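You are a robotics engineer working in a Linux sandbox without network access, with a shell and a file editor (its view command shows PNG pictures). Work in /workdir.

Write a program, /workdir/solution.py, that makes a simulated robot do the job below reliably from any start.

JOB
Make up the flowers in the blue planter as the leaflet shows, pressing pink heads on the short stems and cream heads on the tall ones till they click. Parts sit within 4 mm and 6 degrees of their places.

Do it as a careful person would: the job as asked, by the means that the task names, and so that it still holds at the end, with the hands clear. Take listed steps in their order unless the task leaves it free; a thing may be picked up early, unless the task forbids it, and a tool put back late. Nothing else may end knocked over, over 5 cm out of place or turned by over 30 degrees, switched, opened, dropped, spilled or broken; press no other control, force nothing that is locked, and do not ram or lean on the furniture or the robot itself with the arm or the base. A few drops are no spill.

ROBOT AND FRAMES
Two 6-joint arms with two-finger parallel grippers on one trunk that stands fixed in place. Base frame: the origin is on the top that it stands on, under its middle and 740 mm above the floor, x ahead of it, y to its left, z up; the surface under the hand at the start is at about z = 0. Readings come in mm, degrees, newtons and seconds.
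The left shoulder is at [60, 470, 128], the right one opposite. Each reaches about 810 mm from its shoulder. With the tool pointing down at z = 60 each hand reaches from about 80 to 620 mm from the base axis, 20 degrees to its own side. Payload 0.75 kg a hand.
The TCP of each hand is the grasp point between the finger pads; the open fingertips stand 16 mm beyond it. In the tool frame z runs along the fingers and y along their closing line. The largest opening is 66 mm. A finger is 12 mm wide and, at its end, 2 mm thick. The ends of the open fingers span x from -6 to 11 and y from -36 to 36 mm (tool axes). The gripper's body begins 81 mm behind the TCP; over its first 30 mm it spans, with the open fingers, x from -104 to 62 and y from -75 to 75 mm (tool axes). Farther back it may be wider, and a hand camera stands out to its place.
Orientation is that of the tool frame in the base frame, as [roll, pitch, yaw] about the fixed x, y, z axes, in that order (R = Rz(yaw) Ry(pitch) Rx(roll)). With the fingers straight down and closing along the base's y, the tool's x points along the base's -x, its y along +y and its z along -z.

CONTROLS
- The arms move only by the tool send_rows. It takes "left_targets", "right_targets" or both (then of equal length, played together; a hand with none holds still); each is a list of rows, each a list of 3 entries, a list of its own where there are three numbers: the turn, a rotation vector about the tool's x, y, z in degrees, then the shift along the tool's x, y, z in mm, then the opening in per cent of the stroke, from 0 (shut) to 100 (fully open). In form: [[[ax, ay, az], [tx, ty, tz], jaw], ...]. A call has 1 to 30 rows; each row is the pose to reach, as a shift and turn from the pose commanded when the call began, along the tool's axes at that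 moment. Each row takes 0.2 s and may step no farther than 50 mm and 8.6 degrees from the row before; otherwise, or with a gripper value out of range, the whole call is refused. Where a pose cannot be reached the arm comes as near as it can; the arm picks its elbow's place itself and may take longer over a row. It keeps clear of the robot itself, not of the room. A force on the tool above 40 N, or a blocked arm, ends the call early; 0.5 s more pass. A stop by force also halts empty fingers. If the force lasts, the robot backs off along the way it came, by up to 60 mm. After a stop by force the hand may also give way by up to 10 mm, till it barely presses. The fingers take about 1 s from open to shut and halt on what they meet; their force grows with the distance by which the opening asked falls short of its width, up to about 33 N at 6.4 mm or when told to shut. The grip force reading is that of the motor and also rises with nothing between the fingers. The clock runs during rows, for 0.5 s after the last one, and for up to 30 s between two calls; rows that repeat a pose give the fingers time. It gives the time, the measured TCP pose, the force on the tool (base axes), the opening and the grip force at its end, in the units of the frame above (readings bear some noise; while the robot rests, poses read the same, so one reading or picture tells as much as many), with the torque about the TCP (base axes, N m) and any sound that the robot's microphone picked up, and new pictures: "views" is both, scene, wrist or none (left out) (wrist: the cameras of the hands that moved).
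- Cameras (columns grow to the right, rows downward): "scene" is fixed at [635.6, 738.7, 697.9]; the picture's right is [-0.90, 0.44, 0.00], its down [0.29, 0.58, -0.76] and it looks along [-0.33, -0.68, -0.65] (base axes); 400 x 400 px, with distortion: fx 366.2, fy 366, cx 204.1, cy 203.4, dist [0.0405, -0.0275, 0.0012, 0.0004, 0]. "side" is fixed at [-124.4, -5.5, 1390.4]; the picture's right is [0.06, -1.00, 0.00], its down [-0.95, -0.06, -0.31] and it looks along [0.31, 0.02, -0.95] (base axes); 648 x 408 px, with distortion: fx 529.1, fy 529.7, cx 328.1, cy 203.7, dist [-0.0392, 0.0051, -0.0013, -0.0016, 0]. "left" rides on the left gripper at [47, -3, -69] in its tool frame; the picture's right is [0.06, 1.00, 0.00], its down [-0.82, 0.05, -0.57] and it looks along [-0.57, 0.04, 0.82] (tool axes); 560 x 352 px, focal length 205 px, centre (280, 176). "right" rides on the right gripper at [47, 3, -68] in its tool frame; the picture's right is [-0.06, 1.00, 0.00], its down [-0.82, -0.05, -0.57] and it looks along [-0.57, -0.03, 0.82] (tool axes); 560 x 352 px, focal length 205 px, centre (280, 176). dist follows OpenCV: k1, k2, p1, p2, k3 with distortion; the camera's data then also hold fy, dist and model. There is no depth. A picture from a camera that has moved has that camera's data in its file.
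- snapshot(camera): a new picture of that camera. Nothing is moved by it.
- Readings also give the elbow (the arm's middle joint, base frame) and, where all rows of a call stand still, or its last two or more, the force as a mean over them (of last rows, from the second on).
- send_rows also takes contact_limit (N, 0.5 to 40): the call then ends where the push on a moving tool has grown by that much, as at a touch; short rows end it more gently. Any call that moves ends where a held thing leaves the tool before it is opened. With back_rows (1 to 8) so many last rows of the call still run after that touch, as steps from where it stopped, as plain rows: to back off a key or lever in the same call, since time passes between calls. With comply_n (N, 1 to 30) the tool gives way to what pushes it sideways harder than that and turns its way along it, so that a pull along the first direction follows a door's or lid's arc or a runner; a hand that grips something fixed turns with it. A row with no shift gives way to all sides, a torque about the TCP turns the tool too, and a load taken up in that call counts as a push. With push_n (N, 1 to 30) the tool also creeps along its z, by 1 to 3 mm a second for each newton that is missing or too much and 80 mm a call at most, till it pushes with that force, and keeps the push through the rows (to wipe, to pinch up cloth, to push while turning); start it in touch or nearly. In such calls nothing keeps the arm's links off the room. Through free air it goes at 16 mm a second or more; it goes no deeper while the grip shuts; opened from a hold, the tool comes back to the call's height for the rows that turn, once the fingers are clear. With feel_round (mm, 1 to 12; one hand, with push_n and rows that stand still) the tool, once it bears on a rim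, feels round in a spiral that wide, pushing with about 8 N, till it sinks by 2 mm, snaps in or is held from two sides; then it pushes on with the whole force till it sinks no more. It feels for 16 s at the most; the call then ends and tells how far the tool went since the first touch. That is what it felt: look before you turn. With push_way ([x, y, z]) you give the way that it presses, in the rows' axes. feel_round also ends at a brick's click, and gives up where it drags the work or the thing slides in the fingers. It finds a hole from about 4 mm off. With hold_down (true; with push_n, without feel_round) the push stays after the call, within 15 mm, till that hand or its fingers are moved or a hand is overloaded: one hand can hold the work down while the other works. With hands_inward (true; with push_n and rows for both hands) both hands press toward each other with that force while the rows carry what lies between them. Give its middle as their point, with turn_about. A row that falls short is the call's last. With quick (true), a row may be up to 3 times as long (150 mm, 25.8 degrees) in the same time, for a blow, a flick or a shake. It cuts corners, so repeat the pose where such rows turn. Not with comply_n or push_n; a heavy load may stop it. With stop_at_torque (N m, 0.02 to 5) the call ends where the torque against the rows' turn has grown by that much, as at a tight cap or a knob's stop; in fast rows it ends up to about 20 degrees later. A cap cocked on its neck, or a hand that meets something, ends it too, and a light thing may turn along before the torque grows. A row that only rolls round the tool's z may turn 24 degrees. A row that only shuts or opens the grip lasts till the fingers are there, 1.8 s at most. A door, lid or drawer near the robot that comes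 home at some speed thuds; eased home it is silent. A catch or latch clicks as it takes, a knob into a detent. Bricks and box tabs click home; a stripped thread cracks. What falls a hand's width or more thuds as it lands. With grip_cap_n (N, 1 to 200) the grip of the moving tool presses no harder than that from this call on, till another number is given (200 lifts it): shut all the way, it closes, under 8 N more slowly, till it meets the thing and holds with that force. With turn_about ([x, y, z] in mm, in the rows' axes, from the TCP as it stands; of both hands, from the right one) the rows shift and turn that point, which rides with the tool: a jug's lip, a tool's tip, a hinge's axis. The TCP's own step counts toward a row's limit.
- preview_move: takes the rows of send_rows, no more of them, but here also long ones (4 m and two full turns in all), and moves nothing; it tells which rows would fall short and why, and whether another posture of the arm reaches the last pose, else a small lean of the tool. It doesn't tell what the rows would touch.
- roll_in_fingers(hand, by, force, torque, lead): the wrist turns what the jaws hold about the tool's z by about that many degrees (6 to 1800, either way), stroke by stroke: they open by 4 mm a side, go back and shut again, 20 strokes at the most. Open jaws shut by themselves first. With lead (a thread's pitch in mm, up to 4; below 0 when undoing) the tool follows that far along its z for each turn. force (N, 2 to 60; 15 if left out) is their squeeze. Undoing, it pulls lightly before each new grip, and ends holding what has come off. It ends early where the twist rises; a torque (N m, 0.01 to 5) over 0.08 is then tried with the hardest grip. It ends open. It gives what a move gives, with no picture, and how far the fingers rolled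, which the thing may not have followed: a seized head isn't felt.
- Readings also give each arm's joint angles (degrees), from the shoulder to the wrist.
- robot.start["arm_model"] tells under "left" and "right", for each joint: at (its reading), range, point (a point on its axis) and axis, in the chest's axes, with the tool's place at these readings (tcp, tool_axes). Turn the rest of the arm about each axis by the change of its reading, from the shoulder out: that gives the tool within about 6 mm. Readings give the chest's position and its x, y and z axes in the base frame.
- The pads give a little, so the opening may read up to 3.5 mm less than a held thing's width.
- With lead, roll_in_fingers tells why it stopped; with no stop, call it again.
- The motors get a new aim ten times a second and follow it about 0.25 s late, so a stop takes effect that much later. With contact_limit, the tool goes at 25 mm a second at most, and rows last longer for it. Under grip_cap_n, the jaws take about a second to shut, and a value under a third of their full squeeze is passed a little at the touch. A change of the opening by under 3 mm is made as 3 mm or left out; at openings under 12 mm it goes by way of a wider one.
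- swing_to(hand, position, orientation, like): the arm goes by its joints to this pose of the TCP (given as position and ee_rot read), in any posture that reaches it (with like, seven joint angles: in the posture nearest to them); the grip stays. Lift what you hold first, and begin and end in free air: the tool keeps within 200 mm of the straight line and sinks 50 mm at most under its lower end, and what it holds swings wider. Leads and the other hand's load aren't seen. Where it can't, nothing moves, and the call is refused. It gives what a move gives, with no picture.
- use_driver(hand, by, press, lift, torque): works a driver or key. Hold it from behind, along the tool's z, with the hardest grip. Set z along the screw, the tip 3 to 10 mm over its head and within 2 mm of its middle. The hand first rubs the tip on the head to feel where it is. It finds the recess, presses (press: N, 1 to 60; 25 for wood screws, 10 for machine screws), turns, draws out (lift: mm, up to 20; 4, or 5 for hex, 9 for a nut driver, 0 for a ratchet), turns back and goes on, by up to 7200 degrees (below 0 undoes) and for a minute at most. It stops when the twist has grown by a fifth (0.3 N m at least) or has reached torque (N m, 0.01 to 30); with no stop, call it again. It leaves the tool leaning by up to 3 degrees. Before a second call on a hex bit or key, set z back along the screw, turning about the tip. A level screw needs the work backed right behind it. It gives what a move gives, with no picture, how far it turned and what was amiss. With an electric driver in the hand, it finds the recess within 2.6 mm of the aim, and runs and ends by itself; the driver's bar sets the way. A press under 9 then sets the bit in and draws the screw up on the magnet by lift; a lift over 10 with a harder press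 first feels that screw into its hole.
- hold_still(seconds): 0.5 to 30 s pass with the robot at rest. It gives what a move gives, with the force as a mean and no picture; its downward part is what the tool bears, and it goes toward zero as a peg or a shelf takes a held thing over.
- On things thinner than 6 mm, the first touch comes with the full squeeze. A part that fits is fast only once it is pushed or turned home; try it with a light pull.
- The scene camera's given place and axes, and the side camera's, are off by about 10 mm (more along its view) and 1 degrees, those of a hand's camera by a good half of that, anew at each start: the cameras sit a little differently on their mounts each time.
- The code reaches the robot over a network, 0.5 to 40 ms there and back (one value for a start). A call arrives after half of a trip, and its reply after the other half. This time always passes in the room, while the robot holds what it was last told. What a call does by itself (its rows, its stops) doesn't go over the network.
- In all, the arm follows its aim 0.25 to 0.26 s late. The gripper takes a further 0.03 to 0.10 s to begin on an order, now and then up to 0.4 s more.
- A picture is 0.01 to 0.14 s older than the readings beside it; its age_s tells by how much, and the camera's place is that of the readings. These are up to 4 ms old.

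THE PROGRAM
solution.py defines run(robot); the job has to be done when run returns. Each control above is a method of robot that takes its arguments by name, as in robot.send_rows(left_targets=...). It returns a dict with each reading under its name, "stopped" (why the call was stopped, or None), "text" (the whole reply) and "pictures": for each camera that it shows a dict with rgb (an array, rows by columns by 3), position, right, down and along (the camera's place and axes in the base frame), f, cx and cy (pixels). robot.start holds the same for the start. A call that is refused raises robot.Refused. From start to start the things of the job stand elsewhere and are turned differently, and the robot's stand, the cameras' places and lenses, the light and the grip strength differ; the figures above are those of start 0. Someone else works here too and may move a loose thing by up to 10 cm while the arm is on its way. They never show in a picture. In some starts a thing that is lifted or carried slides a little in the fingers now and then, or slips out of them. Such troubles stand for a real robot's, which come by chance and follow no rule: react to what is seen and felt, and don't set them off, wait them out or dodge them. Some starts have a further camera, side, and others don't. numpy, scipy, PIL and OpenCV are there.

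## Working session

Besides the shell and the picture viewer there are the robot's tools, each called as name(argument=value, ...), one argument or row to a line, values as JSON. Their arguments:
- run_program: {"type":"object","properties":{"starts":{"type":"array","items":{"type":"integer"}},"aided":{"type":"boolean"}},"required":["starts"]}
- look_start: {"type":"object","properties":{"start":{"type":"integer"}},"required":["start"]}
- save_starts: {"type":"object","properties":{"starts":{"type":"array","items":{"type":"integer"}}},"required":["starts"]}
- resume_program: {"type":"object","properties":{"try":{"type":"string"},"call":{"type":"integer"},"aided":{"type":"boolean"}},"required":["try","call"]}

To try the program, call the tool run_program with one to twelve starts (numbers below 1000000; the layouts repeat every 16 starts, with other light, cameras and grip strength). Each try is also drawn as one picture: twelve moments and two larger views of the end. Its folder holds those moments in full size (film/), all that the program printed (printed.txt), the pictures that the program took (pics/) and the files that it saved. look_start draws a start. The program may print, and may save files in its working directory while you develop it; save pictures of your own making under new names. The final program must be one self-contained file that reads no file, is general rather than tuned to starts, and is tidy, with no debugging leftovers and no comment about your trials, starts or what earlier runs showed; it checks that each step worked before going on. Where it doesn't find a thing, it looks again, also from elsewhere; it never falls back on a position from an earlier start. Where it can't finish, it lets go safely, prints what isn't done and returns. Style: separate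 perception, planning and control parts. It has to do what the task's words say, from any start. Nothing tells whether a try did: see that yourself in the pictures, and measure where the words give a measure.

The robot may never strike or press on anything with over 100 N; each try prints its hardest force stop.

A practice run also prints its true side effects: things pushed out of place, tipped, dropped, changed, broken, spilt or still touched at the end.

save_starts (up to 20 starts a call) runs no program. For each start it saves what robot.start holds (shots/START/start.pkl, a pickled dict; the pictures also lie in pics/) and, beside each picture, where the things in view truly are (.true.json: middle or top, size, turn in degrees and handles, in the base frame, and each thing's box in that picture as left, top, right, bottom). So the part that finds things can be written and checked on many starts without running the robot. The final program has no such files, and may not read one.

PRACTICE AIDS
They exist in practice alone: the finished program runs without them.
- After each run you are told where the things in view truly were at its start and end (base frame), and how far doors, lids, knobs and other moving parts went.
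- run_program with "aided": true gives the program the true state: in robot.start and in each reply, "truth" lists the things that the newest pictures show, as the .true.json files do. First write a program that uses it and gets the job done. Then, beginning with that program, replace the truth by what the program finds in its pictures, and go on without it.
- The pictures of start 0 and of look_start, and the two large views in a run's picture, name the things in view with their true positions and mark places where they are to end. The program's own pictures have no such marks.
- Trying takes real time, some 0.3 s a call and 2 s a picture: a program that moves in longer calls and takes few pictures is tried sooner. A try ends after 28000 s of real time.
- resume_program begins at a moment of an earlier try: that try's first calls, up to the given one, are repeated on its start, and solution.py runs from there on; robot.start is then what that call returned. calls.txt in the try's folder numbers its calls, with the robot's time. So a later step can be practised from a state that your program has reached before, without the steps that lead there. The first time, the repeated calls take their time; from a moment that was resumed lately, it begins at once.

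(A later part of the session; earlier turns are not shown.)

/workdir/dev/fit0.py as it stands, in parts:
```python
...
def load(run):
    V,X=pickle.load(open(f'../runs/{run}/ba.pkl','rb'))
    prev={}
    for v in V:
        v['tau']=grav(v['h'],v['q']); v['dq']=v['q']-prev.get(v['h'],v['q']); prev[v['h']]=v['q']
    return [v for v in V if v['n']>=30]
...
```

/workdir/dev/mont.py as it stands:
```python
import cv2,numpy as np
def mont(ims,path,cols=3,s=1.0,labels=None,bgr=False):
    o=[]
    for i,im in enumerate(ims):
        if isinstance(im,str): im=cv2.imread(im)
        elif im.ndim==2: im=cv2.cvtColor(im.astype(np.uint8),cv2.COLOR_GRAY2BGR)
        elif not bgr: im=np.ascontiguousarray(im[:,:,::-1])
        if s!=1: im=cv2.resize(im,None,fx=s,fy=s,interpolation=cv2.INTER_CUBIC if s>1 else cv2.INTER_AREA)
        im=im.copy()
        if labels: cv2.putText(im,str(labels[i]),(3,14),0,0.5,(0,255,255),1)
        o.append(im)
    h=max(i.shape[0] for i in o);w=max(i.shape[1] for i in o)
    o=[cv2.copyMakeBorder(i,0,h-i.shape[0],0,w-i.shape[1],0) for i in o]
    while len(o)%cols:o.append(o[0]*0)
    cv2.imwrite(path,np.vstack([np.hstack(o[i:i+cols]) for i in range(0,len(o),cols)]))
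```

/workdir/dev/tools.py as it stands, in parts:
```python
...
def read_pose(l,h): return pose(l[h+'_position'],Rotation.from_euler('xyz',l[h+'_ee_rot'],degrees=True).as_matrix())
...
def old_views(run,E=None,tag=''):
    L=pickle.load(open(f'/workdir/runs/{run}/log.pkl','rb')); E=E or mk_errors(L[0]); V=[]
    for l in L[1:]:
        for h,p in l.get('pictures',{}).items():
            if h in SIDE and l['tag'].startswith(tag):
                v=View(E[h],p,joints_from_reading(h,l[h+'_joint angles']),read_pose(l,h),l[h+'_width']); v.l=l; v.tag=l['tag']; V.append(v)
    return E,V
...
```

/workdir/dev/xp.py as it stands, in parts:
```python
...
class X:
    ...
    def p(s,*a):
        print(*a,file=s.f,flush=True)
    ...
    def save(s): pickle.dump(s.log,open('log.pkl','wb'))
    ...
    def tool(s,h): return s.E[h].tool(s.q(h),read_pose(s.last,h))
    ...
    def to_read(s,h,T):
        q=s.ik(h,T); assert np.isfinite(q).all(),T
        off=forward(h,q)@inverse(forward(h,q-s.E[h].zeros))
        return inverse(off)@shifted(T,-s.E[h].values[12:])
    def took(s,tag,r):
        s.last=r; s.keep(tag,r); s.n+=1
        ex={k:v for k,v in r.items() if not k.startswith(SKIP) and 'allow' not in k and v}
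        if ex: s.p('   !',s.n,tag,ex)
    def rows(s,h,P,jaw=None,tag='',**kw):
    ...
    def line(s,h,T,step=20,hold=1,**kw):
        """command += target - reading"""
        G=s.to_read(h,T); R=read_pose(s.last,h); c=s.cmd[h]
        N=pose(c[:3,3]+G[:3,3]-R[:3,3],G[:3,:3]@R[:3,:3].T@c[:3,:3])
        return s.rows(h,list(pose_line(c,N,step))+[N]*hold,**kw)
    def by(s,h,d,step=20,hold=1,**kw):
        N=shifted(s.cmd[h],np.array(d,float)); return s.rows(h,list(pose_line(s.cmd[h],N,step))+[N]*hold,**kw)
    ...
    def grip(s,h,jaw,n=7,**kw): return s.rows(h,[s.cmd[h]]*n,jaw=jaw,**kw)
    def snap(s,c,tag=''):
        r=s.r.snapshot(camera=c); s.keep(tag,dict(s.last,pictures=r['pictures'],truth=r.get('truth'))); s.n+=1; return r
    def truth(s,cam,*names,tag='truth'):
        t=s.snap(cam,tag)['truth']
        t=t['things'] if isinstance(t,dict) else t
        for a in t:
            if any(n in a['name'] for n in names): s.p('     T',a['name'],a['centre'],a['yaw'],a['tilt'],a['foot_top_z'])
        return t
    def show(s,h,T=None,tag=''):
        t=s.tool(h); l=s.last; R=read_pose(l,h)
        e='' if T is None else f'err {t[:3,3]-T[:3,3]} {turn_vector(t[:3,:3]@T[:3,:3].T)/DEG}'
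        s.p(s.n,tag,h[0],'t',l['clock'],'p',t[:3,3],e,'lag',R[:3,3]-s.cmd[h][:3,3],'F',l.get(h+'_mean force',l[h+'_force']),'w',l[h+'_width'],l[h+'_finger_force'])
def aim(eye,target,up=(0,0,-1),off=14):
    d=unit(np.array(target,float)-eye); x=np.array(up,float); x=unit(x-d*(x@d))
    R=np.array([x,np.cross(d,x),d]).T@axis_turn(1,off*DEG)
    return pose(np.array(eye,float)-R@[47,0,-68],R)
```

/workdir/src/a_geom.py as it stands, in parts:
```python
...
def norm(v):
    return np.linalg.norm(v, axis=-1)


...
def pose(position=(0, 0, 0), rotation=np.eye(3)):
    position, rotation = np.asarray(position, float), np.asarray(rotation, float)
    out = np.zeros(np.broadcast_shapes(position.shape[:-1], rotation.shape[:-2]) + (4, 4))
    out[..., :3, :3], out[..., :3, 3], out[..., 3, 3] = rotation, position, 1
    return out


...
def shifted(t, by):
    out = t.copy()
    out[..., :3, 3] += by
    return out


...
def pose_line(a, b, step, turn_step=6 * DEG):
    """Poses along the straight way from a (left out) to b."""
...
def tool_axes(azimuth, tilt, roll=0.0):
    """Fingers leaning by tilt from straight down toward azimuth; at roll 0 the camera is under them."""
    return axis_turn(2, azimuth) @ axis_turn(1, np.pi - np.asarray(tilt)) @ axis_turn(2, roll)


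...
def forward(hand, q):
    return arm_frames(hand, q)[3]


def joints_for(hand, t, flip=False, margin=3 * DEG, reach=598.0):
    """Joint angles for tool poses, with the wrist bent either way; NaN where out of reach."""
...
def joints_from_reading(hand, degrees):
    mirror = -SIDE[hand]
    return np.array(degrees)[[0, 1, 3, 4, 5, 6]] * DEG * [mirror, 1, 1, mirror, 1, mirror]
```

View /workdir/v/a.png

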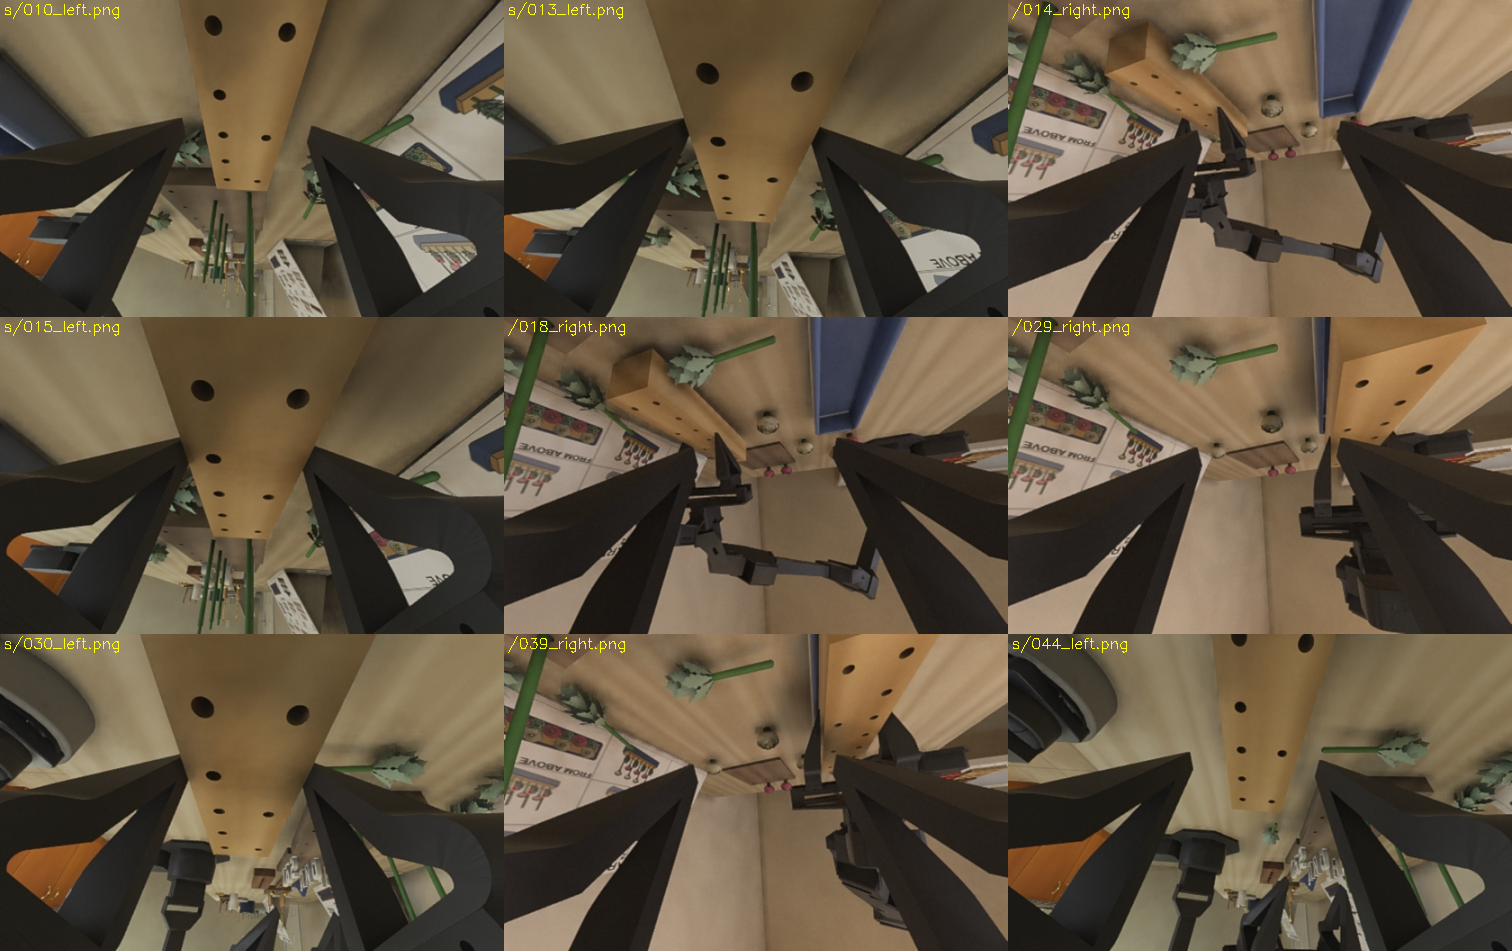

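```bash
cd /workdir && cat > solution.py <<'E'
import sys; sys.path.insert(0,'/workdir/dev')
from xp import *
def run(robot):
    x=X(robot)
    try: go(x)
    finally: x.save()
def go(x):
    h='right'
    x.go('left',pose([300,470,300],tool_axes(0,0)))
    for k,T in enumerate([pose([230,0,240],tool_axes(70*DEG,35*DEG)),pose([250,-100,150],tool_axes(30*DEG,75*DEG))]):
        x.go(h,T); q=joints_for(h,x.cmd[h],x.q(h)[4]<0); x.p(q/DEG)
        for j,st in enumerate([.12,.25,.25,.25,.25,.25]):
            for s in [1]*8+[-1]*14+[1]*10+[0]*3:
                q=q+np.eye(6)[j]*s*st*DEG
                x.rows(h,[forward(h,q)]*2,tag=f'id{k}_{j}')
E
```

```text
(no output)
```

run_program(
  starts=[0],
  aided=true,
)

```text
start 0: the program ran to its end; ended at 405 s after 423 calls; force stops 0; side effects: none; picture: runs/009_start0/film.png
truly, at the start (base frame, mm): blue stoneware planter middle [212.0, 35.0, 22.0], turned -92.0 degrees; drilled oak block middle [437.0, 46.0, 25.0], turned -91.0 degrees; leaf sprig middle [250.0, -300.0, 26.0], turned 5.0 degrees; leaf sprig middle [344.0, -43.0, 26.0], turned 87.0 degrees; leaf sprig middle [541.0, -31.0, 26.0], turned -13.0 degrees; leaf sprig middle [550.0, -167.0, 26.0], turned -177.0 degrees; short flower stem middle [393.0, -172.0, 73.0], turned -86.0 degrees; short flower stem middle [398.0, -237.0, 73.0], turned -86.0 degrees; short flower stem middle [403.0, -303.0, 73.0], turned -86.0 degrees; tall flower stem middle [448.0, -137.0, 97.0], turned -86.0 degrees; tall flower stem middle [453.0, -203.0, 97.0], turned -86.0 degrees; tall flower stem middle [458.0, -268.0, 97.0], turned -86.0 degrees; tall flower stem middle [463.0, -333.0, 97.0], turned -86.0 degrees; pink flower head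 middle [171.0, 300.0, 20.0], turned 136.0 degrees; pink flower head middle [366.0, 465.0, 30.0], turned 89.0 degrees; pink flower head middle [433.0, 474.0, 30.0], turned 81.0 degrees
truly, at the end (base frame, mm): blue stoneware planter middle [212.0, 35.0, 22.0], turned -92.0 degrees; drilled oak block middle [437.0, 46.0, 25.0], turned -91.0 degrees; leaf sprig middle [250.0, -300.0, 26.0], turned 5.0 degrees; leaf sprig middle [344.0, -43.0, 26.0], turned 87.0 degrees; leaf sprig middle [541.0, -31.0, 26.0], turned -13.0 degrees; leaf sprig middle [550.0, -167.0, 26.0], turned -177.0 degrees; short flower stem middle [393.0, -172.0, 73.0], turned -86.0 degrees; short flower stem middle [398.0, -237.0, 73.0], turned -86.0 degrees; short flower stem middle [403.0, -303.0, 73.0], turned -86.0 degrees; tall flower stem middle [448.0, -137.0, 97.0], turned -86.0 degrees; tall flower stem middle [453.0, -203.0, 97.0], turned -86.0 degrees; tall flower stem middle [458.0, -268.0, 97.0], turned -86.0 degrees; tall flower stem middle [463.0, -333.0, 97.0], turned -86.0 degrees; pink flower head middle [171.0, 300.0, 20.0], turned 136.0 degrees; pink flower head middle [366.0, 465.0, 30.0], turned 89.0 degrees; pink flower head middle [433.0, 474.0, 30.0], turned 81.0 degrees
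```

```bash
cd /workdir/dev && cat > plot.py <<'E'
import cv2,numpy as np
COL=[(0,0,220),(0,150,0),(220,0,0),(0,160,220),(200,0,200),(160,160,0),(0,0,0)]
def plot(series,w=500,h=260,title='',dots=True):
    im=np.full((h,w,3),255,np.uint8)
    S=[(np.arange(len(s)),np.array(s,float)) if not isinstance(s,tuple) else (np.array(s[0],float),np.array(s[1],float)) for s in series]
    X=np.concatenate([s[0] for s in S]);Y=np.concatenate([s[1] for s in S]);x0,x1,y0,y1=np.nanmin(X),np.nanmax(X),np.nanmin(Y),np.nanmax(Y)
    x1+=1e-9;y1+=1e-9
    f=lambda x,y:np.c_[40+(x-x0)/(x1-x0)*(w-50),h-15-(y-y0)/(y1-y0)*(h-35)].astype(int)
    for y in np.linspace(y0,y1,5):
        p=f(np.array([x0,x1]),np.array([y,y]));cv2.line(im,tuple(p[0]),tuple(p[1]),(220,220,220));cv2.putText(im,'%.3g'%y,(0,p[0][1]),0,.35,(0,0,0))
    for x in np.linspace(x0,x1,5): cv2.putText(im,'%.3g'%x,(f(np.array([x]),np.array([y0]))[0][0]-12,h-2),0,.35,(0,0,0))
    for i,(x,y) in enumerate(S):
        ok=np.isfinite(y);p=f(x[ok],y[ok])
        if dots!='only': cv2.polylines(im,[p],False,COL[i%7],1,cv2.LINE_AA)
        if dots:
            for a in p: cv2.circle(im,tuple(a),2,COL[i%7],-1)
    cv2.putText(im,title,(45,13),0,.45,(0,0,0));return im
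E
cat > t4.py <<'E'
from tools import *
from plot import plot
L=pickle.load(open('../runs/009_start0/log.pkl','rb'));h='right';ims=[]
for k in range(2):
  for j in range(6):
    S=[l for l in L if l['tag']==f'id{k}_{j}']
    fl=S[0][h+'_joint angles'][5]<0
    c=np.array([joints_for(h,l['cmd'][h],fl) for l in S])/DEG
    m=np.array([joints_from_reading(h,l[h+'_joint angles']) for l in S])/DEG
    p=np.array([joints_for(h,read_pose(l,h),fl) for l in S])/DEG
    ims.append(plot([c[:,j]-c[0,j],m[:,j]-c[0,j],p[:,j]-c[0,j]],title=f'pose{k} J{j+1}'))
    print(k,j,c[0],'other std',m.std(0),'p-m',(p-m).mean(0))
mont(ims,'../v/a.png',3,bgr=True)
E
python3 t4.py
```

```text
0 0 [70.23  4.96 88.88  1.85 49.81 -2.49] other std [0.48 0.08 0.14 0.14 0.14 0.15] p-m [ 0.01 -0.14  0.13 -0.   -0.03  0.06]
0 1 [70.59  5.21 88.88  1.85 49.81 -2.49] other std [0.08 0.53 0.06 0.27 0.15 0.38] p-m [ 0.01 -0.13  0.13  0.02 -0.04  0.04]
0 2 [70.59  5.96 89.13  1.85 49.81 -2.49] other std [0.03 0.12 0.93 0.2  0.19 0.26] p-m [ 0.   -0.12  0.11  0.01 -0.02  0.05]
0 3 [70.59  5.96 89.88  2.1  49.81 -2.49] other std [0.08 0.06 0.05 0.79 0.15 0.26] p-m [ 0.01 -0.12  0.11  0.01 -0.03  0.02]
0 4 [70.59  5.96 89.88  2.85 50.06 -2.49] other std [0.07 0.   0.08 0.27 0.94 0.33] p-m [-0.01 -0.11  0.1  -0.   -0.04  0.07]
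0 5 [70.59  5.96 89.88  2.85 50.81 -2.24] other std [0.05 0.   0.05 0.11 0.14 0.89] p-m [-0.01 -0.11  0.14  0.01 -0.04  0.03]
1 0 [  85.33    2.67  135.8  -104.64   54.14  135.78] other std [0.46 0.2  0.11 0.19 0.12 0.15] p-m [ 0.05 -0.09  0.12  0.01  0.06  0.08]
1 1 [  85.69    2.92  135.8  -104.64   54.14  135.78] other std [0.09 0.69 0.02 0.18 0.16 0.16] p-m [ 0.05 -0.09  0.12 -0.01  0.05  0.09]
1 2 [  85.69    3.67  136.05 -104.64   54.14  135.78] other std [0.04 0.06 0.9  0.19 0.1  0.21] p-m [ 0.05 -0.1   0.12 -0.02  0.04  0.07]
1 3 [  85.69    3.67  136.8  -104.39   54.14  135.78] other std [0.04 0.05 0.06 0.86 0.09 0.16] p-m [ 0.07 -0.1   0.11  0.    0.09  0.07]
1 4 [  85.69    3.67  136.8  -103.64   54.39  135.78] other std [0.05 0.   0.05 0.15 0.87 0.17] p-m [ 0.06 -0.08  0.12 -0.02  0.07  0.08]
1 5 [  85.69    3.67  136.8  -103.64   55.14  136.03] other std [0.05 0.04 0.05 0.15 0.07 0.96] p-m [ 0.04 -0.13  0.13 -0.02  0.07  0.08]
```

View /workdir/v/a.png

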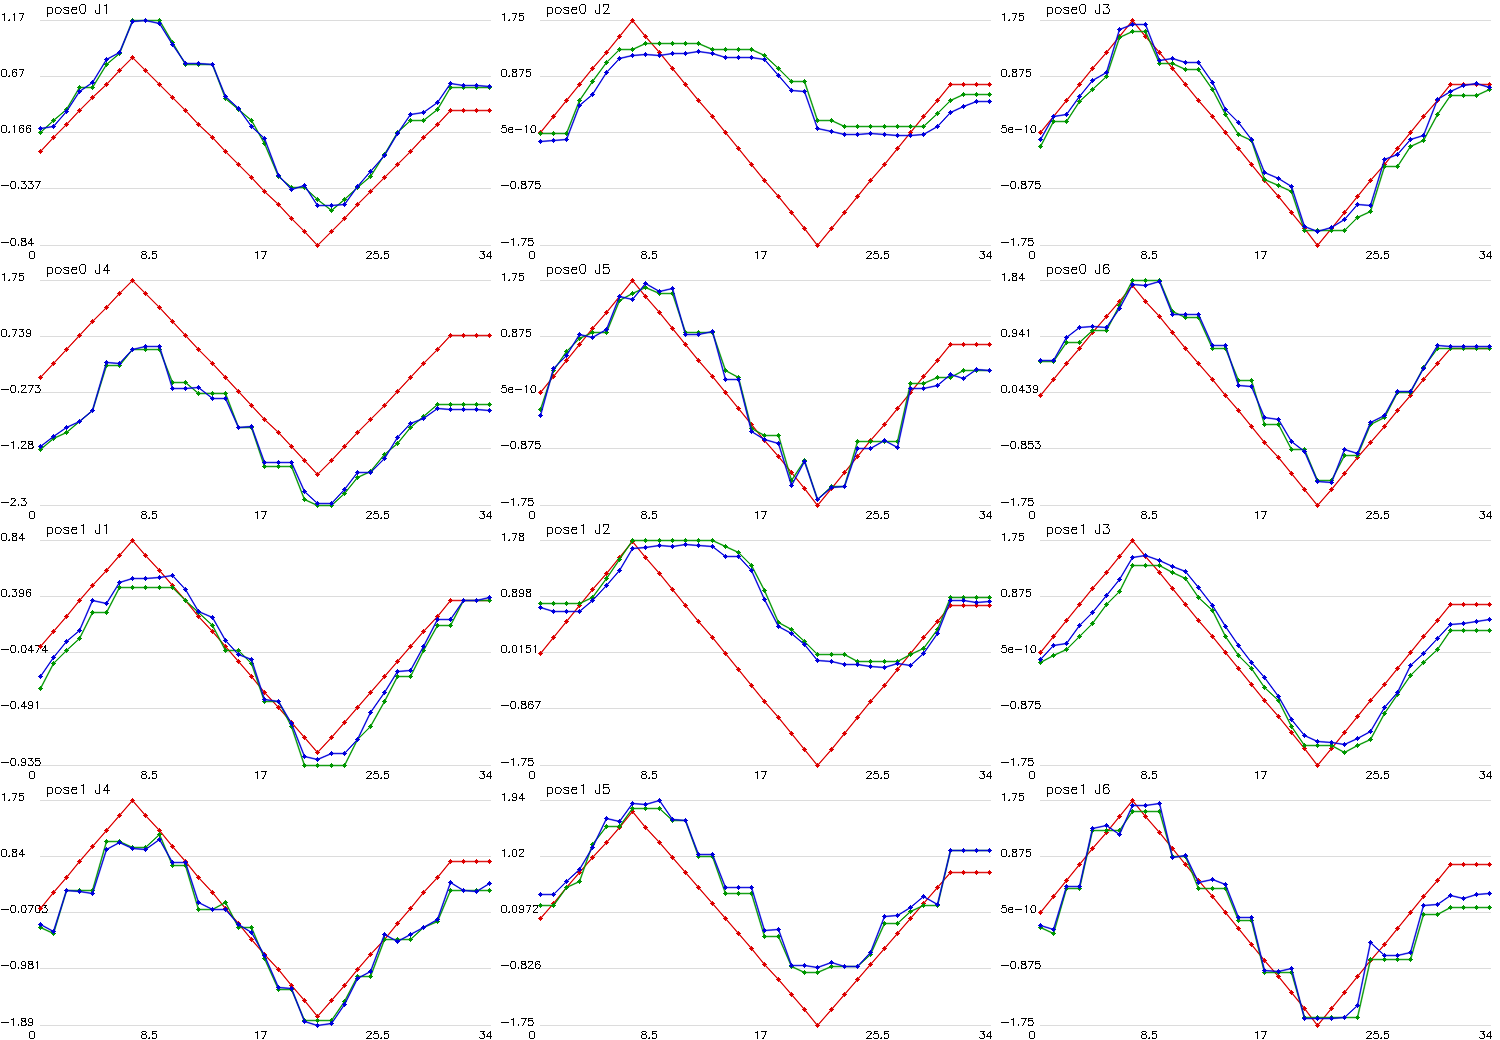

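```bash
cd /workdir && cat > solution.py <<'E'
import sys; sys.path.insert(0,'/workdir/dev')
from xp import *
def run(robot):
    x=X(robot)
    try: go(x)
    finally: x.save()
def swing(x,h,T):
    r=x.r.swing_to(hand=h,position=T[:3,3].tolist(),orientation=Rotation.from_matrix(T[:3,:3]).as_euler('xyz',degrees=True).tolist())
    x.cmd[h]=T; x.took('swing',r); x.show(h,None,'swing')
def go(x):
    h='right'
    x.go('left',pose([300,470,300],tool_axes(0,0)))
    x.p(x.r.preview_move(right_targets=[[[0,0,0],[0,0,0],100],[[0,0,0],[0,0,900],100]])['text'])
    for k,T in enumerate([pose([230,0,240],tool_axes(70*DEG,35*DEG)),pose([250,-100,150],tool_axes(30*DEG,75*DEG))]):
        x.go(h,T); x.show(h)
        if k==0: swing(x,h,x.cmd[h]); x.p(x.last['text'])
        q=joints_for(h,x.cmd[h],x.q(h)[4]<0); x.p(q/DEG)
        for j,st in enumerate([.06,.25,.12,.12,.12,.12]):
            for s in [1]*8+[-1]*14+[1]*10+[0]*3:
                q=q+np.eye(6)[j]*s*st*DEG
                x.rows(h,[forward(h,q+np.eye(6)[5]*2.5*DEG*(k+1))]+[forward(h,q)]*2,tag=f'id{k}_{j}')
E
```

```text
(no output)
```

run_program(
  starts=[0],
  aided=true,
)

```text
start 0: the program ran to its end; ended at 492 s after 425 calls; force stops 0; side effects: none; picture: runs/010_start0/film.png
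truly, at the start (base frame, mm): blue stoneware planter middle [212.0, 35.0, 22.0], turned -92.0 degrees; drilled oak block middle [437.0, 46.0, 25.0], turned -91.0 degrees; leaf sprig middle [250.0, -300.0, 26.0], turned 5.0 degrees; leaf sprig middle [344.0, -43.0, 26.0], turned 87.0 degrees; leaf sprig middle [541.0, -31.0, 26.0], turned -13.0 degrees; leaf sprig middle [550.0, -167.0, 26.0], turned -177.0 degrees; short flower stem middle [393.0, -172.0, 73.0], turned -86.0 degrees; short flower stem middle [398.0, -237.0, 73.0], turned -86.0 degrees; short flower stem middle [403.0, -303.0, 73.0], turned -86.0 degrees; tall flower stem middle [448.0, -137.0, 97.0], turned -86.0 degrees; tall flower stem middle [453.0, -203.0, 97.0], turned -86.0 degrees; tall flower stem middle [458.0, -268.0, 97.0], turned -86.0 degrees; tall flower stem middle [463.0, -333.0, 97.0], turned -86.0 degrees; pink flower head middle [171.0, 300.0, 20.0], turned 136.0 degrees; pink flower head middle [366.0, 465.0, 30.0], turned 89.0 degrees; pink flower head middle [433.0, 474.0, 30.0], turned 81.0 degrees
truly, at the end (base frame, mm): blue stoneware planter middle [212.0, 35.0, 22.0], turned -92.0 degrees; drilled oak block middle [437.0, 46.0, 25.0], turned -91.0 degrees; leaf sprig middle [250.0, -300.0, 26.0], turned 5.0 degrees; leaf sprig middle [344.0, -43.0, 26.0], turned 87.0 degrees; leaf sprig middle [541.0, -31.0, 26.0], turned -13.0 degrees; leaf sprig middle [550.0, -167.0, 26.0], turned -177.0 degrees; short flower stem middle [393.0, -172.0, 73.0], turned -86.0 degrees; short flower stem middle [398.0, -237.0, 73.0], turned -86.0 degrees; short flower stem middle [403.0, -303.0, 73.0], turned -86.0 degrees; tall flower stem middle [448.0, -137.0, 97.0], turned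 -86.0 degrees; tall flower stem middle [453.0, -203.0, 97.0], turned -86.0 degrees; tall flower stem middle [458.0, -268.0, 97.0], turned -86.0 degrees; tall flower stem middle [463.0, -333.0, 97.0], turned -86.0 degrees; pink flower head middle [171.0, 300.0, 20.0], turned 136.0 degrees; pink flower head middle [366.0, 465.0, 30.0], turned 89.0 degrees; pink flower head middle [433.0, 474.0, 30.0], turned 81.0 degrees
```

```bash
cd /workdir/dev && cat ../runs/010_start0/out.txt; sed -i 's/009_start0/010_start0/' t4.py && python3 t4.py
```

```text
right hand would fall short: row 2 (row 2: joint 2 at its end (1 is at the shoulder); short by 319.0 mm and 0.0 degrees; no clear posture reaches the last pose from here)
2  r t 6.8 p [231.99  -0.1  245.22]  lag [ 1.89 -0.72  4.26] F [-0.2, 0.1, 2.4] w 66.0 0.2
3 swing r t 7.5 p [230.22   0.9  239.9 ]  lag [ 0.19  0.28 -1.04] F [0.6, -1.6, 0.8] w 66.0 0.0
clock: 7.5
left_position: [296.6, 475.1, 292.0]
left_ee_rot: [-179.0, -2.4, 179.0]
left_force: [3.2, 0.0, 2.1]
left_moment: [0.0, 0.09, -0.02]
left_width: 66.0
left_finger_force: 0.1
left_joint angles: [-2.0, -20.3, 0.0, 98.5, 0.9, 104.4, -2.8]
left_elbow: [12.0, 467.9, 430.0]
right_position: [226.9, 5.5, 239.6]
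right_ee_rot: [179.6, 36.2, -108.2]
right_force: [0.6, -1.6, 0.8]
right_moment: [0.06, -0.05, 0.0]
right_width: 66.0
right_finger_force: 0.0
right_joint angles: [70.1, 5.3, 0.0, 88.6, 1.8, 50.0, -2.6]
right_elbow: [90.0, -388.0, 420.9]
chest position: [-0.1, -0.0, 128.0]
chest axes: [[1.0, 0.0, 0.0], [0.0, 1.0, 0.0], [0.0, 0.0, 1.0]]
[70.11  4.96 88.88  1.85 49.81 -2.49]
214  r t 251.6 p [250.7  -98.76 137.37]  lag [  0.52   0.36 -13.35] F [0.6, 4.0, -1.6] w 66.0 0.0
[  85.21    2.67  135.8  -104.64   54.14  135.78]
0 0 [70.17  4.96 88.88  1.85 49.81 -2.49] other std [0.21 0.11 0.07 0.16 0.1  0.23] p-m [ 0.01 -0.13  0.13 -0.01 -0.05  0.05]
0 1 [70.35  5.21 88.88  1.85 49.81 -2.49] other std [0.05 0.52 0.07 0.14 0.11 0.24] p-m [-0.01 -0.14  0.13 -0.   -0.06  0.04]
0 2 [70.35  5.96 89.    1.85 49.81 -2.49] other std [0.05 0.1  0.34 0.19 0.09 0.3 ] p-m [-0.   -0.13  0.13 -0.02 -0.04  0.08]
0 3 [70.35  5.96 89.36  1.97 49.81 -2.49] other std [0.03 0.03 0.07 0.48 0.12 0.22] p-m [ 0.02 -0.11  0.12 -0.01 -0.05  0.06]
0 4 [70.35  5.96 89.36  2.33 49.93 -2.49] other std [0.03 0.03 0.03 0.12 0.48 0.2 ] p-m [ 0.03 -0.14  0.14 -0.02 -0.04  0.06]
0 5 [70.35  5.96 89.36  2.33 50.29 -2.37] other std [0.   0.   0.03 0.13 0.13 0.52] p-m [ 0.02 -0.11  0.15  0.   -0.05  0.05]
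1 0 [  85.27    2.67  135.8  -104.64   54.14  135.78] other std [0.22 0.21 0.08 0.16 0.08 0.23] p-m [ 0.04 -0.12  0.14 -0.03  0.07  0.1 ]
1 1 [  85.45    2.92  135.8  -104.64   54.14  135.78] other std [0.08 0.69 0.05 0.15 0.1  0.23] p-m [ 0.03 -0.11  0.13 -0.    0.08  0.07]
1 2 [  85.45    3.67  135.92 -104.64   54.14  135.78] other std [0.04 0.08 0.35 0.19 0.08 0.21] p-m [ 0.04 -0.08  0.11 -0.01  0.09  0.1 ]
1 3 [  85.45    3.67  136.28 -104.52   54.14  135.78] other std [0.   0.05 0.02 0.5  0.09 0.21] p-m [ 0.05 -0.09  0.1   0.01  0.08  0.08]
1 4 [  85.45    3.67  136.28 -104.16   54.26  135.78] other std [0.05 0.   0.05 0.15 0.46 0.22] p-m [ 0.05 -0.11  0.11  0.01  0.08  0.07]
1 5 [  85.45    3.67  136.28 -104.16   54.62  135.9 ] other std [0.05 0.   0.   0.16 0.08 0.52] p-m [ 0.06 -0.08  0.14 -0.01  0.09  0.09]
```

View /workdir/v/a.png

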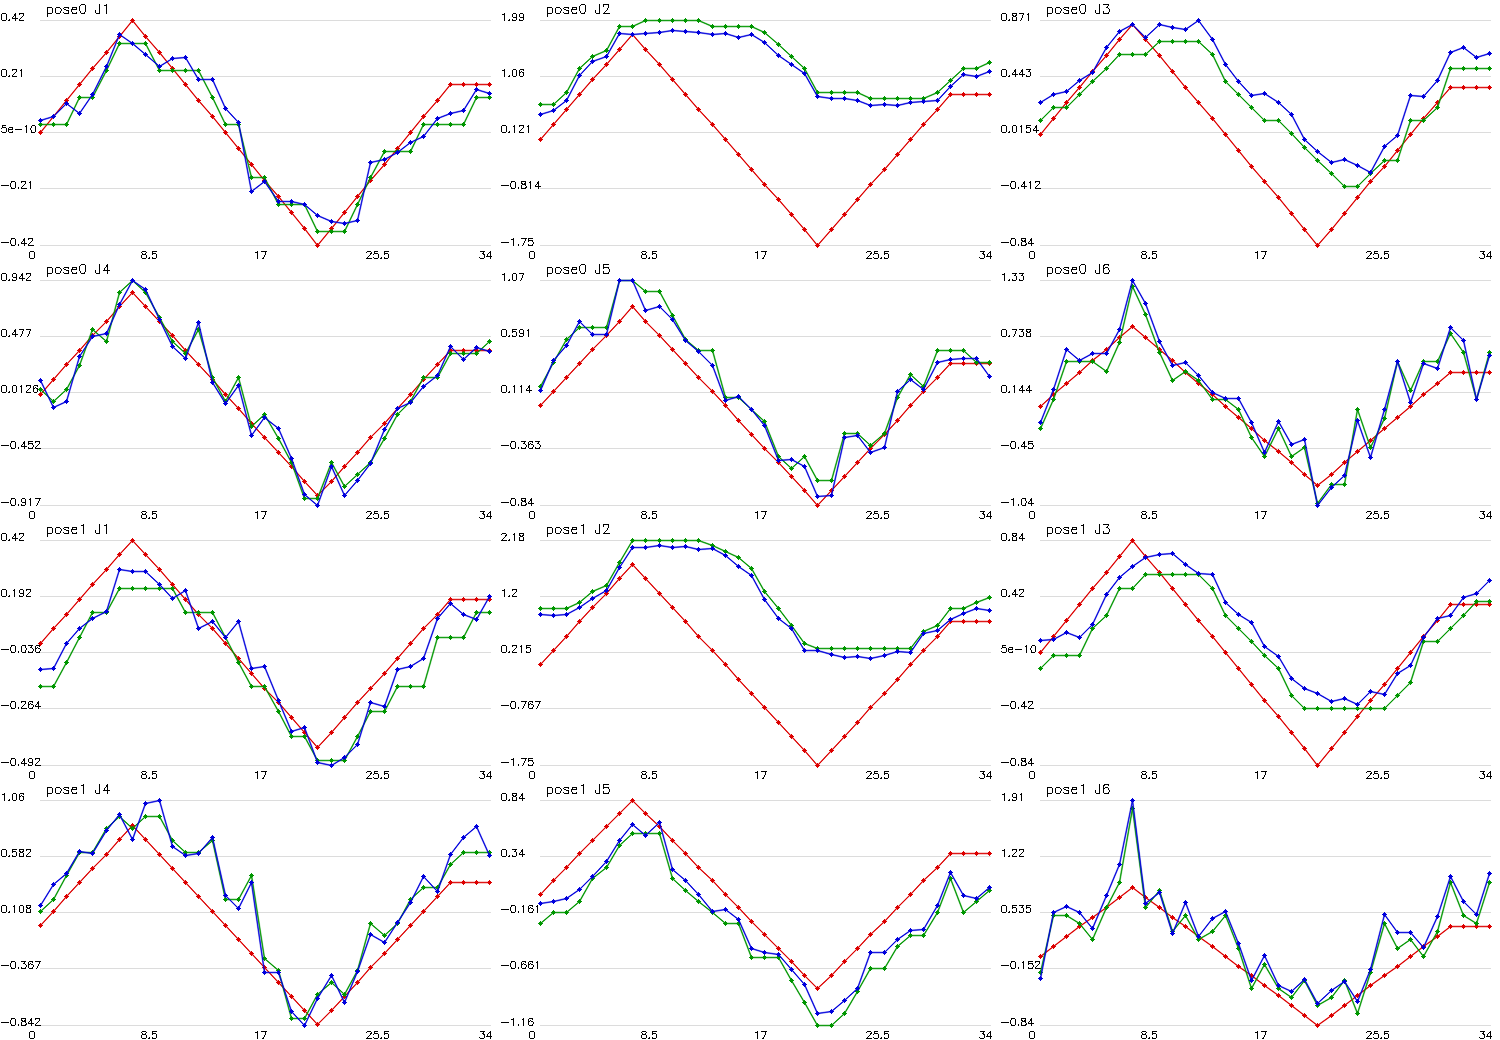

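```bash
cd /workdir/dev && cat > t5.py <<'E'
from tools import *
E,pts=pickle.load(open('/workdir/runs/004_start0/cal.pkl','rb'))
_,V=old_views('007_start0',E,'obj')
mont([V[i].rgb[:200,100:460] for i in (13,14,15,12)],'../v/a.png',2,2.2)
E
python3 t5.py
```

```text
(no output)
```

View /workdir/v/a.png

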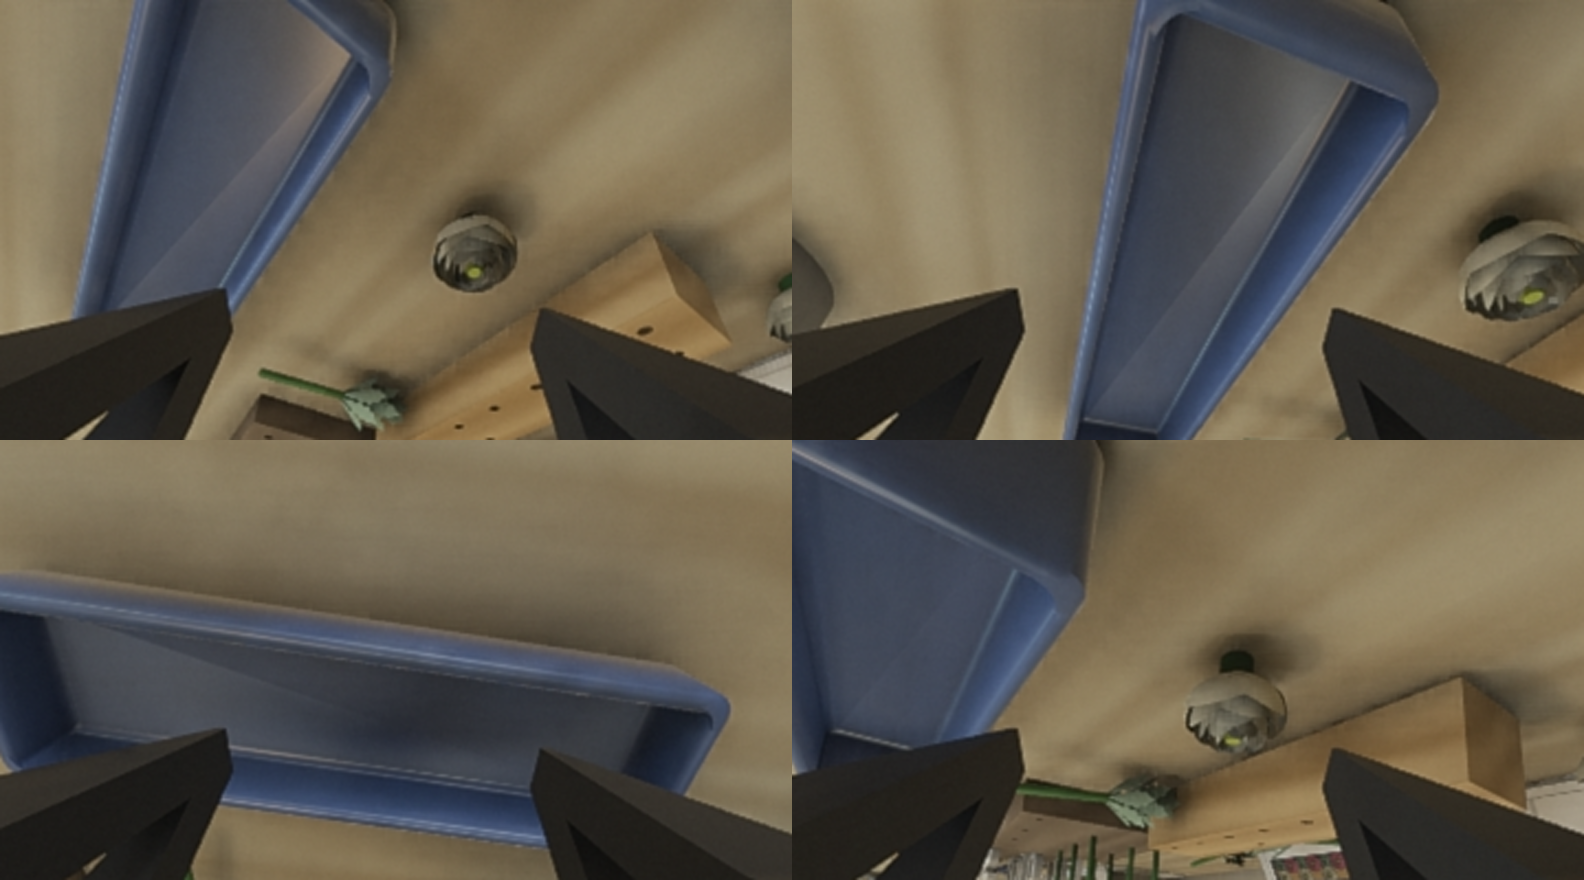

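```bash
cd /workdir && cat >> dev/xp.py <<'E'
def _swing(x,h,T=None):
    T=x.cmd[h] if T is None else T
    r=x.r.swing_to(hand=h,position=T[:3,3].tolist(),orientation=Rotation.from_matrix(T[:3,:3]).as_euler('xyz',degrees=True).tolist())
    x.cmd[h]=T; x.took('swing',r)
X.swing=_swing
def _to(x,h,T,step=20,hold=1,**kw):
    N=x.to_read(h,T); return x.rows(h,list(pose_line(x.cmd[h],N,step))+[N]*hold,**kw)
X.to=_to
def _hover(x,h,T,tol=.6,n=4):
    x.to(h,shifted(T,[0,0,35]),hold=0); x.to(h,shifted(T,[0,0,4]),8); x.show(h,T,'hover0')
    for i in range(n):
        e=T[:3,3]-x.tool(h)[:3,3]
        if norm(e[:2])<tol and e[2]>-2.5: break
        e[2]=min(e[2],0); x.by(h,e,4); x.show(h,T,'hover')
X.hover=_hover
def _push(x,h,n=3,way=(0,0,-1),**kw):
    w=x.cmd[h][:3,:3].T@np.array(way,float); before=read_pose(x.last,h)
    r=x.rows(h,[x.cmd[h]]*n,push_way=w.tolist(),**kw)
    x.cmd[h]=read_pose(r,h); x.show(h,None,'push'); return r
X.push=_push
E
cat > solution.py <<'E'
import sys; sys.path.insert(0,'/workdir/dev')
from xp import *
O=np.array([2.5,-4,3])
def run(robot):
    x=X(robot)
    try: go(x)
    finally: x.save()
def go(x):
    h='left'
    B=np.array([437,46,50])+O
    T=pose(B+[0,0,6],tool_axes(-91*DEG,20*DEG))
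    x.go('right',aim([250,-200,200],[300,40,-40])); x.swing('right')
    x.go(h,shifted(T,[0,0,90])); x.swing(h)
    x.hover(h,shifted(T,[0,0,22]))
    x.by(h,T[:3,3]-x.tool(h)[:3,3],5); x.show(h,T,'at')
    x.grip(h,0,tag='shut'); x.show(h,T,'shut')
    x.by(h,[0,0,120],10,1); x.show(h,None,'lift')
    P=pose(np.array([212+1.5,35+1.5,56+6])+O,tool_axes(-92*DEG,20*DEG))
    x.to(h,shifted(P,[0,0,95]),20); x.show(h,shifted(P,[0,0,95]))
    x.hover(h,shifted(P,[0,0,52]))
    x.truth('side','block','planter')
    x.push(h,push_n=5,feel_round=5); x.p(x.last['text'].split('\n')[-3:])
    x.truth('side','block','planter')
    x.push(h,10,push_n=5)
    x.truth('side','block','planter')
    x.swing(h)
    x.show(h)
    for d in ([1,0,0],[-1,0,0],[0,1,0],[0,-1,0]):
        x.by(h,np.array(d)*5,1); x.show(h,None,str(d)); x.truth('side','block','planter'); x.by(h,-np.array(d)*5,1)
    x.grip(h,100); x.show(h,P,'open')
    x.by(h,[0,0,100]); x.snap(h,'done')
    x.truth('side','block','planter')
E
```

```text
(no output)
```

run_program(
  starts=[0],
  aided=true,
)

```text
start 0: the program ran to its end; ended at 65 s after 41 calls; force stops 0; side effects: none; picture: runs/011_start0/film.png
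truly, at the start (base frame, mm): blue stoneware planter middle [212.0, 35.0, 22.0], turned -92.0 degrees; drilled oak block middle [437.0, 46.0, 25.0], turned -91.0 degrees; leaf sprig middle [250.0, -300.0, 26.0], turned 5.0 degrees; leaf sprig middle [344.0, -43.0, 26.0], turned 87.0 degrees; leaf sprig middle [541.0, -31.0, 26.0], turned -13.0 degrees; leaf sprig middle [550.0, -167.0, 26.0], turned -177.0 degrees; short flower stem middle [393.0, -172.0, 73.0], turned -86.0 degrees; short flower stem middle [398.0, -237.0, 73.0], turned -86.0 degrees; short flower stem middle [403.0, -303.0, 73.0], turned -86.0 degrees; tall flower stem middle [448.0, -137.0, 97.0], turned -86.0 degrees; tall flower stem middle [453.0, -203.0, 97.0], turned -86.0 degrees; tall flower stem middle [458.0, -268.0, 97.0], turned -86.0 degrees; tall flower stem middle [463.0, -333.0, 97.0], turned -86.0 degrees; pink flower head middle [171.0, 300.0, 20.0], turned 136.0 degrees; pink flower head middle [366.0, 465.0, 30.0], turned 89.0 degrees; pink flower head middle [433.0, 474.0, 30.0], turned 81.0 degrees
truly, at the end (base frame, mm): blue stoneware planter middle [213.0, 34.0, 22.0], turned -91.0 degrees; drilled oak block middle [212.0, 35.0, 33.0], turned -91.0 degrees; leaf sprig middle [250.0, -300.0, 26.0], turned 5.0 degrees; leaf sprig middle [344.0, -31.0, 26.0], turned 88.0 degrees; leaf sprig middle [541.0, -31.0, 26.0], turned -13.0 degrees; leaf sprig middle [550.0, -167.0, 26.0], turned -177.0 degrees; short flower stem middle [393.0, -172.0, 73.0], turned -86.0 degrees; short flower stem middle [398.0, -237.0, 73.0], turned -86.0 degrees; short flower stem middle [403.0, -303.0, 73.0], turned -86.0 degrees; tall flower stem middle [448.0, -137.0, 97.0], turned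 -86.0 degrees; tall flower stem middle [453.0, -203.0, 97.0], turned -86.0 degrees; tall flower stem middle [458.0, -268.0, 97.0], turned -86.0 degrees; tall flower stem middle [463.0, -333.0, 97.0], turned -86.0 degrees; pink flower head middle [171.0, 300.0, 20.0], turned 136.0 degrees; pink flower head middle [366.0, 465.0, 30.0], turned 89.0 degrees; pink flower head middle [433.0, 474.0, 30.0], turned 81.0 degrees
```

```bash
cd /workdir && cat runs/011_start0/out.txt
```

```text
6 hover0 l t 10.7 p [439.28  43.33  81.62] err [-0.22  1.33  0.62] [0.62 0.18 0.16] lag [-0.25  1.39 -3.32] F [0.7, -0.3, 2.2] w 66.0 0.0
7 hover l t 11.7 p [438.91  43.3   77.98] err [-0.59  1.3  -3.02] [0.94 0.45 0.17] lag [-0.88  2.72 -6.3 ] F [-2.2, 2.1, 0.0] w 66.0 0.0
8 hover l t 12.6 p [438.83  43.28  76.47] err [-0.67  1.28 -4.53] [1.04 0.55 0.14] lag [-1.56  4.02 -7.8 ] F [-4.8, 4.6, 0.6] w 66.0 0.0
9 hover l t 13.5 p [439.49  41.5   76.79] err [-0.01 -0.5  -4.21] [0.84 0.46 0.07] lag [-1.53  3.5  -7.5 ] F [-4.5, 5.3, -0.6] w 66.0 0.1
10 at l t 15.1 p [442.12  39.63  63.11] err [ 2.62 -2.37  4.11] [0.63 0.17 0.17] lag [ 0.96  1.2  -3.41] F [1.2, 0.7, 0.7] w 66.0 0.0
11 shut l t 17.2 p [440.83  39.23  62.4 ] err [ 1.33 -2.77  3.4 ] [0.55 0.37 0.11] lag [-0.34  0.8  -4.11] F [0.76, -0.05, 6.17] w 57.9 32.8
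12 lift l t 20.4 p [438.97  39.35 153.67]  lag [ -0.94   0.4  -32.71] F [-1.0, 1.0, -5.9] w 57.9 33.1
13  l t 23.5 p [217.11  33.   136.04] err [  1.11   0.5  -23.96] [ 3.4   1.49 -0.08] lag [  0.96   0.84 -23.57] F [3.4, -5.8, -3.5] w 57.9 32.6
15 hover0 l t 25.8 p [216.9   35.5  110.42] err [ 0.9   3.   -6.58] [1.56 0.61 0.23] lag [  0.8    3.16 -10.38] F [0.5, -1.9, -2.5] w 57.9 32.9
16 hover l t 26.7 p [214.65  34.71 110.52] err [-1.35  2.21 -6.48] [ 1.56  0.61 -0.07] lag [ -0.5    5.36 -10.28] F [-0.1, 1.4, -2.5] w 57.9 32.7
17 hover l t 27.7 p [214.44  33.81 110.63] err [-1.56  1.31 -6.37] [1.56 0.61 0.03] lag [ -2.05   6.67 -10.18] F [-2.0, 4.2, -3.3] w 57.9 33.0
18 hover l t 28.6 p [215.62  30.9  110.57] err [-0.38 -1.6  -6.43] [ 1.36  0.53 -0.04] lag [ -2.41   5.08 -10.28] F [-0.8, 4.9, -4.3] w 57.9 32.7
19 hover l t 29.6 p [216.21  30.8  110.57] err [ 0.21 -1.7  -6.43] [ 1.36  0.53 -0.04] lag [ -2.2    3.38 -10.28] F [-1.5, 2.3, -3.8] w 57.9 32.6
     T blue stoneware planter [212.0, 35.0, 22.0] -92.0 0 [0.0, 44.0]
     T drilled oak block [215.0, 35.0, 76.0] -92.0 0 [50.0, 101.0]
   ! 21  {'stopped': 'stopped in row 3 (left hand): it sank and bears again, or is held from two sides; the commanded pose is now the measured one', 'the left tool went since the first touch': [-3.1, 2.3, -32.5], 'stopped in row 3 (left hand)': 'it sank and bears again, or is held from two sides; the commanded pose is now the measured one'}
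21 push l t 43.6 p [214.18  31.21  67.38]  lag [0. 0. 0.] F [0.11, -0.98, 2.17] w 57.9 32.8
['chest position: [-0.1, -0.0, 128.0]', 'chest axes: [[1.0, 0.0, 0.0001], [0.0, 1.0, 0.0], [-0.0001, 0.0, 1.0]]', 'stopped in row 3 (left hand): it sank and bears again, or is held from two sides; the commanded pose is now the measured one']
     T blue stoneware planter [213.0, 34.0, 22.0] -91.0 0 [0.0, 44.0]
     T drilled oak block [212.0, 36.0, 33.0] -92.0 0 [8.0, 58.0]
23 push l t 46.2 p [214.18  31.2   67.4 ]  lag [0. 0. 0.] F [1.33, -2.04, 2.98] w 57.9 32.8
     T blue stoneware planter [213.0, 34.0, 22.0] -91.0 0 [0.0, 44.0]
     T drilled oak block [212.0, 36.0, 33.0] -92.0 0 [8.0, 58.0]
25  l t 47.0 p [214.27  31.31  67.4 ]  lag [0.1 0.1 0. ] F [0.2, 0.7, 7.1] w 57.9 32.4
26 [1, 0, 0] l t 48.8 p [214.51  31.24  67.49]  lag [-4.7  0.   0.1] F [-3.7, 4.0, 4.3] w 57.9 32.8
     T blue stoneware planter [213.0, 34.0, 22.0] -91.0 0 [0.0, 44.0]
     T drilled oak block [212.0, 36.0, 33.0] -91.0 0 [8.0, 58.0]
29 [-1, 0, 0] l t 52.3 p [214.27  31.33  67.3 ]  lag [ 5.1  0.1 -0.1] F [4.3, -0.5, 12.0] w 57.9 32.4
     T blue stoneware planter [213.0, 34.0, 22.0] -91.0 0 [0.0, 44.0]
     T drilled oak block [212.0, 36.0, 33.0] -91.0 0 [8.0, 58.0]
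32 [0, 1, 0] l t 55.8 p [214.3   31.34  67.33]  lag [ 0.1 -4.9 -0.1] F [2.4, -9.3, 8.9] w 57.9 32.6
     T blue stoneware planter [213.0, 34.0, 22.0] -91.0 0 [0.0, 44.0]
     T drilled oak block [212.0, 36.0, 33.0] -92.0 0 [8.0, 58.0]
35 [0, -1, 0] l t 59.4 p [214.34  30.8   67.26]  lag [ 0.2  4.6 -0.1] F [-4.0, 13.1, 8.0] w 57.9 32.9
     T blue stoneware planter [213.0, 34.0, 22.0] -91.0 0 [0.0, 44.0]
     T drilled oak block [212.0, 35.0, 33.0] -91.0 0 [8.0, 58.0]
38 open l t 63.3 p [213.03  31.71  64.73] err [-2.97 -0.79 -0.27] [ 1.8   0.63 -0.45] lag [-1.2  0.5 -2.6] F [-0.11, -0.58, 2.98] w 66.0 0.0
     T blue stoneware planter [213.0, 34.0, 22.0] -91.0 0 [0.0, 44.0]
     T drilled oak block [212.0, 35.0, 33.0] -91.0 0 [8.0, 58.0]
```

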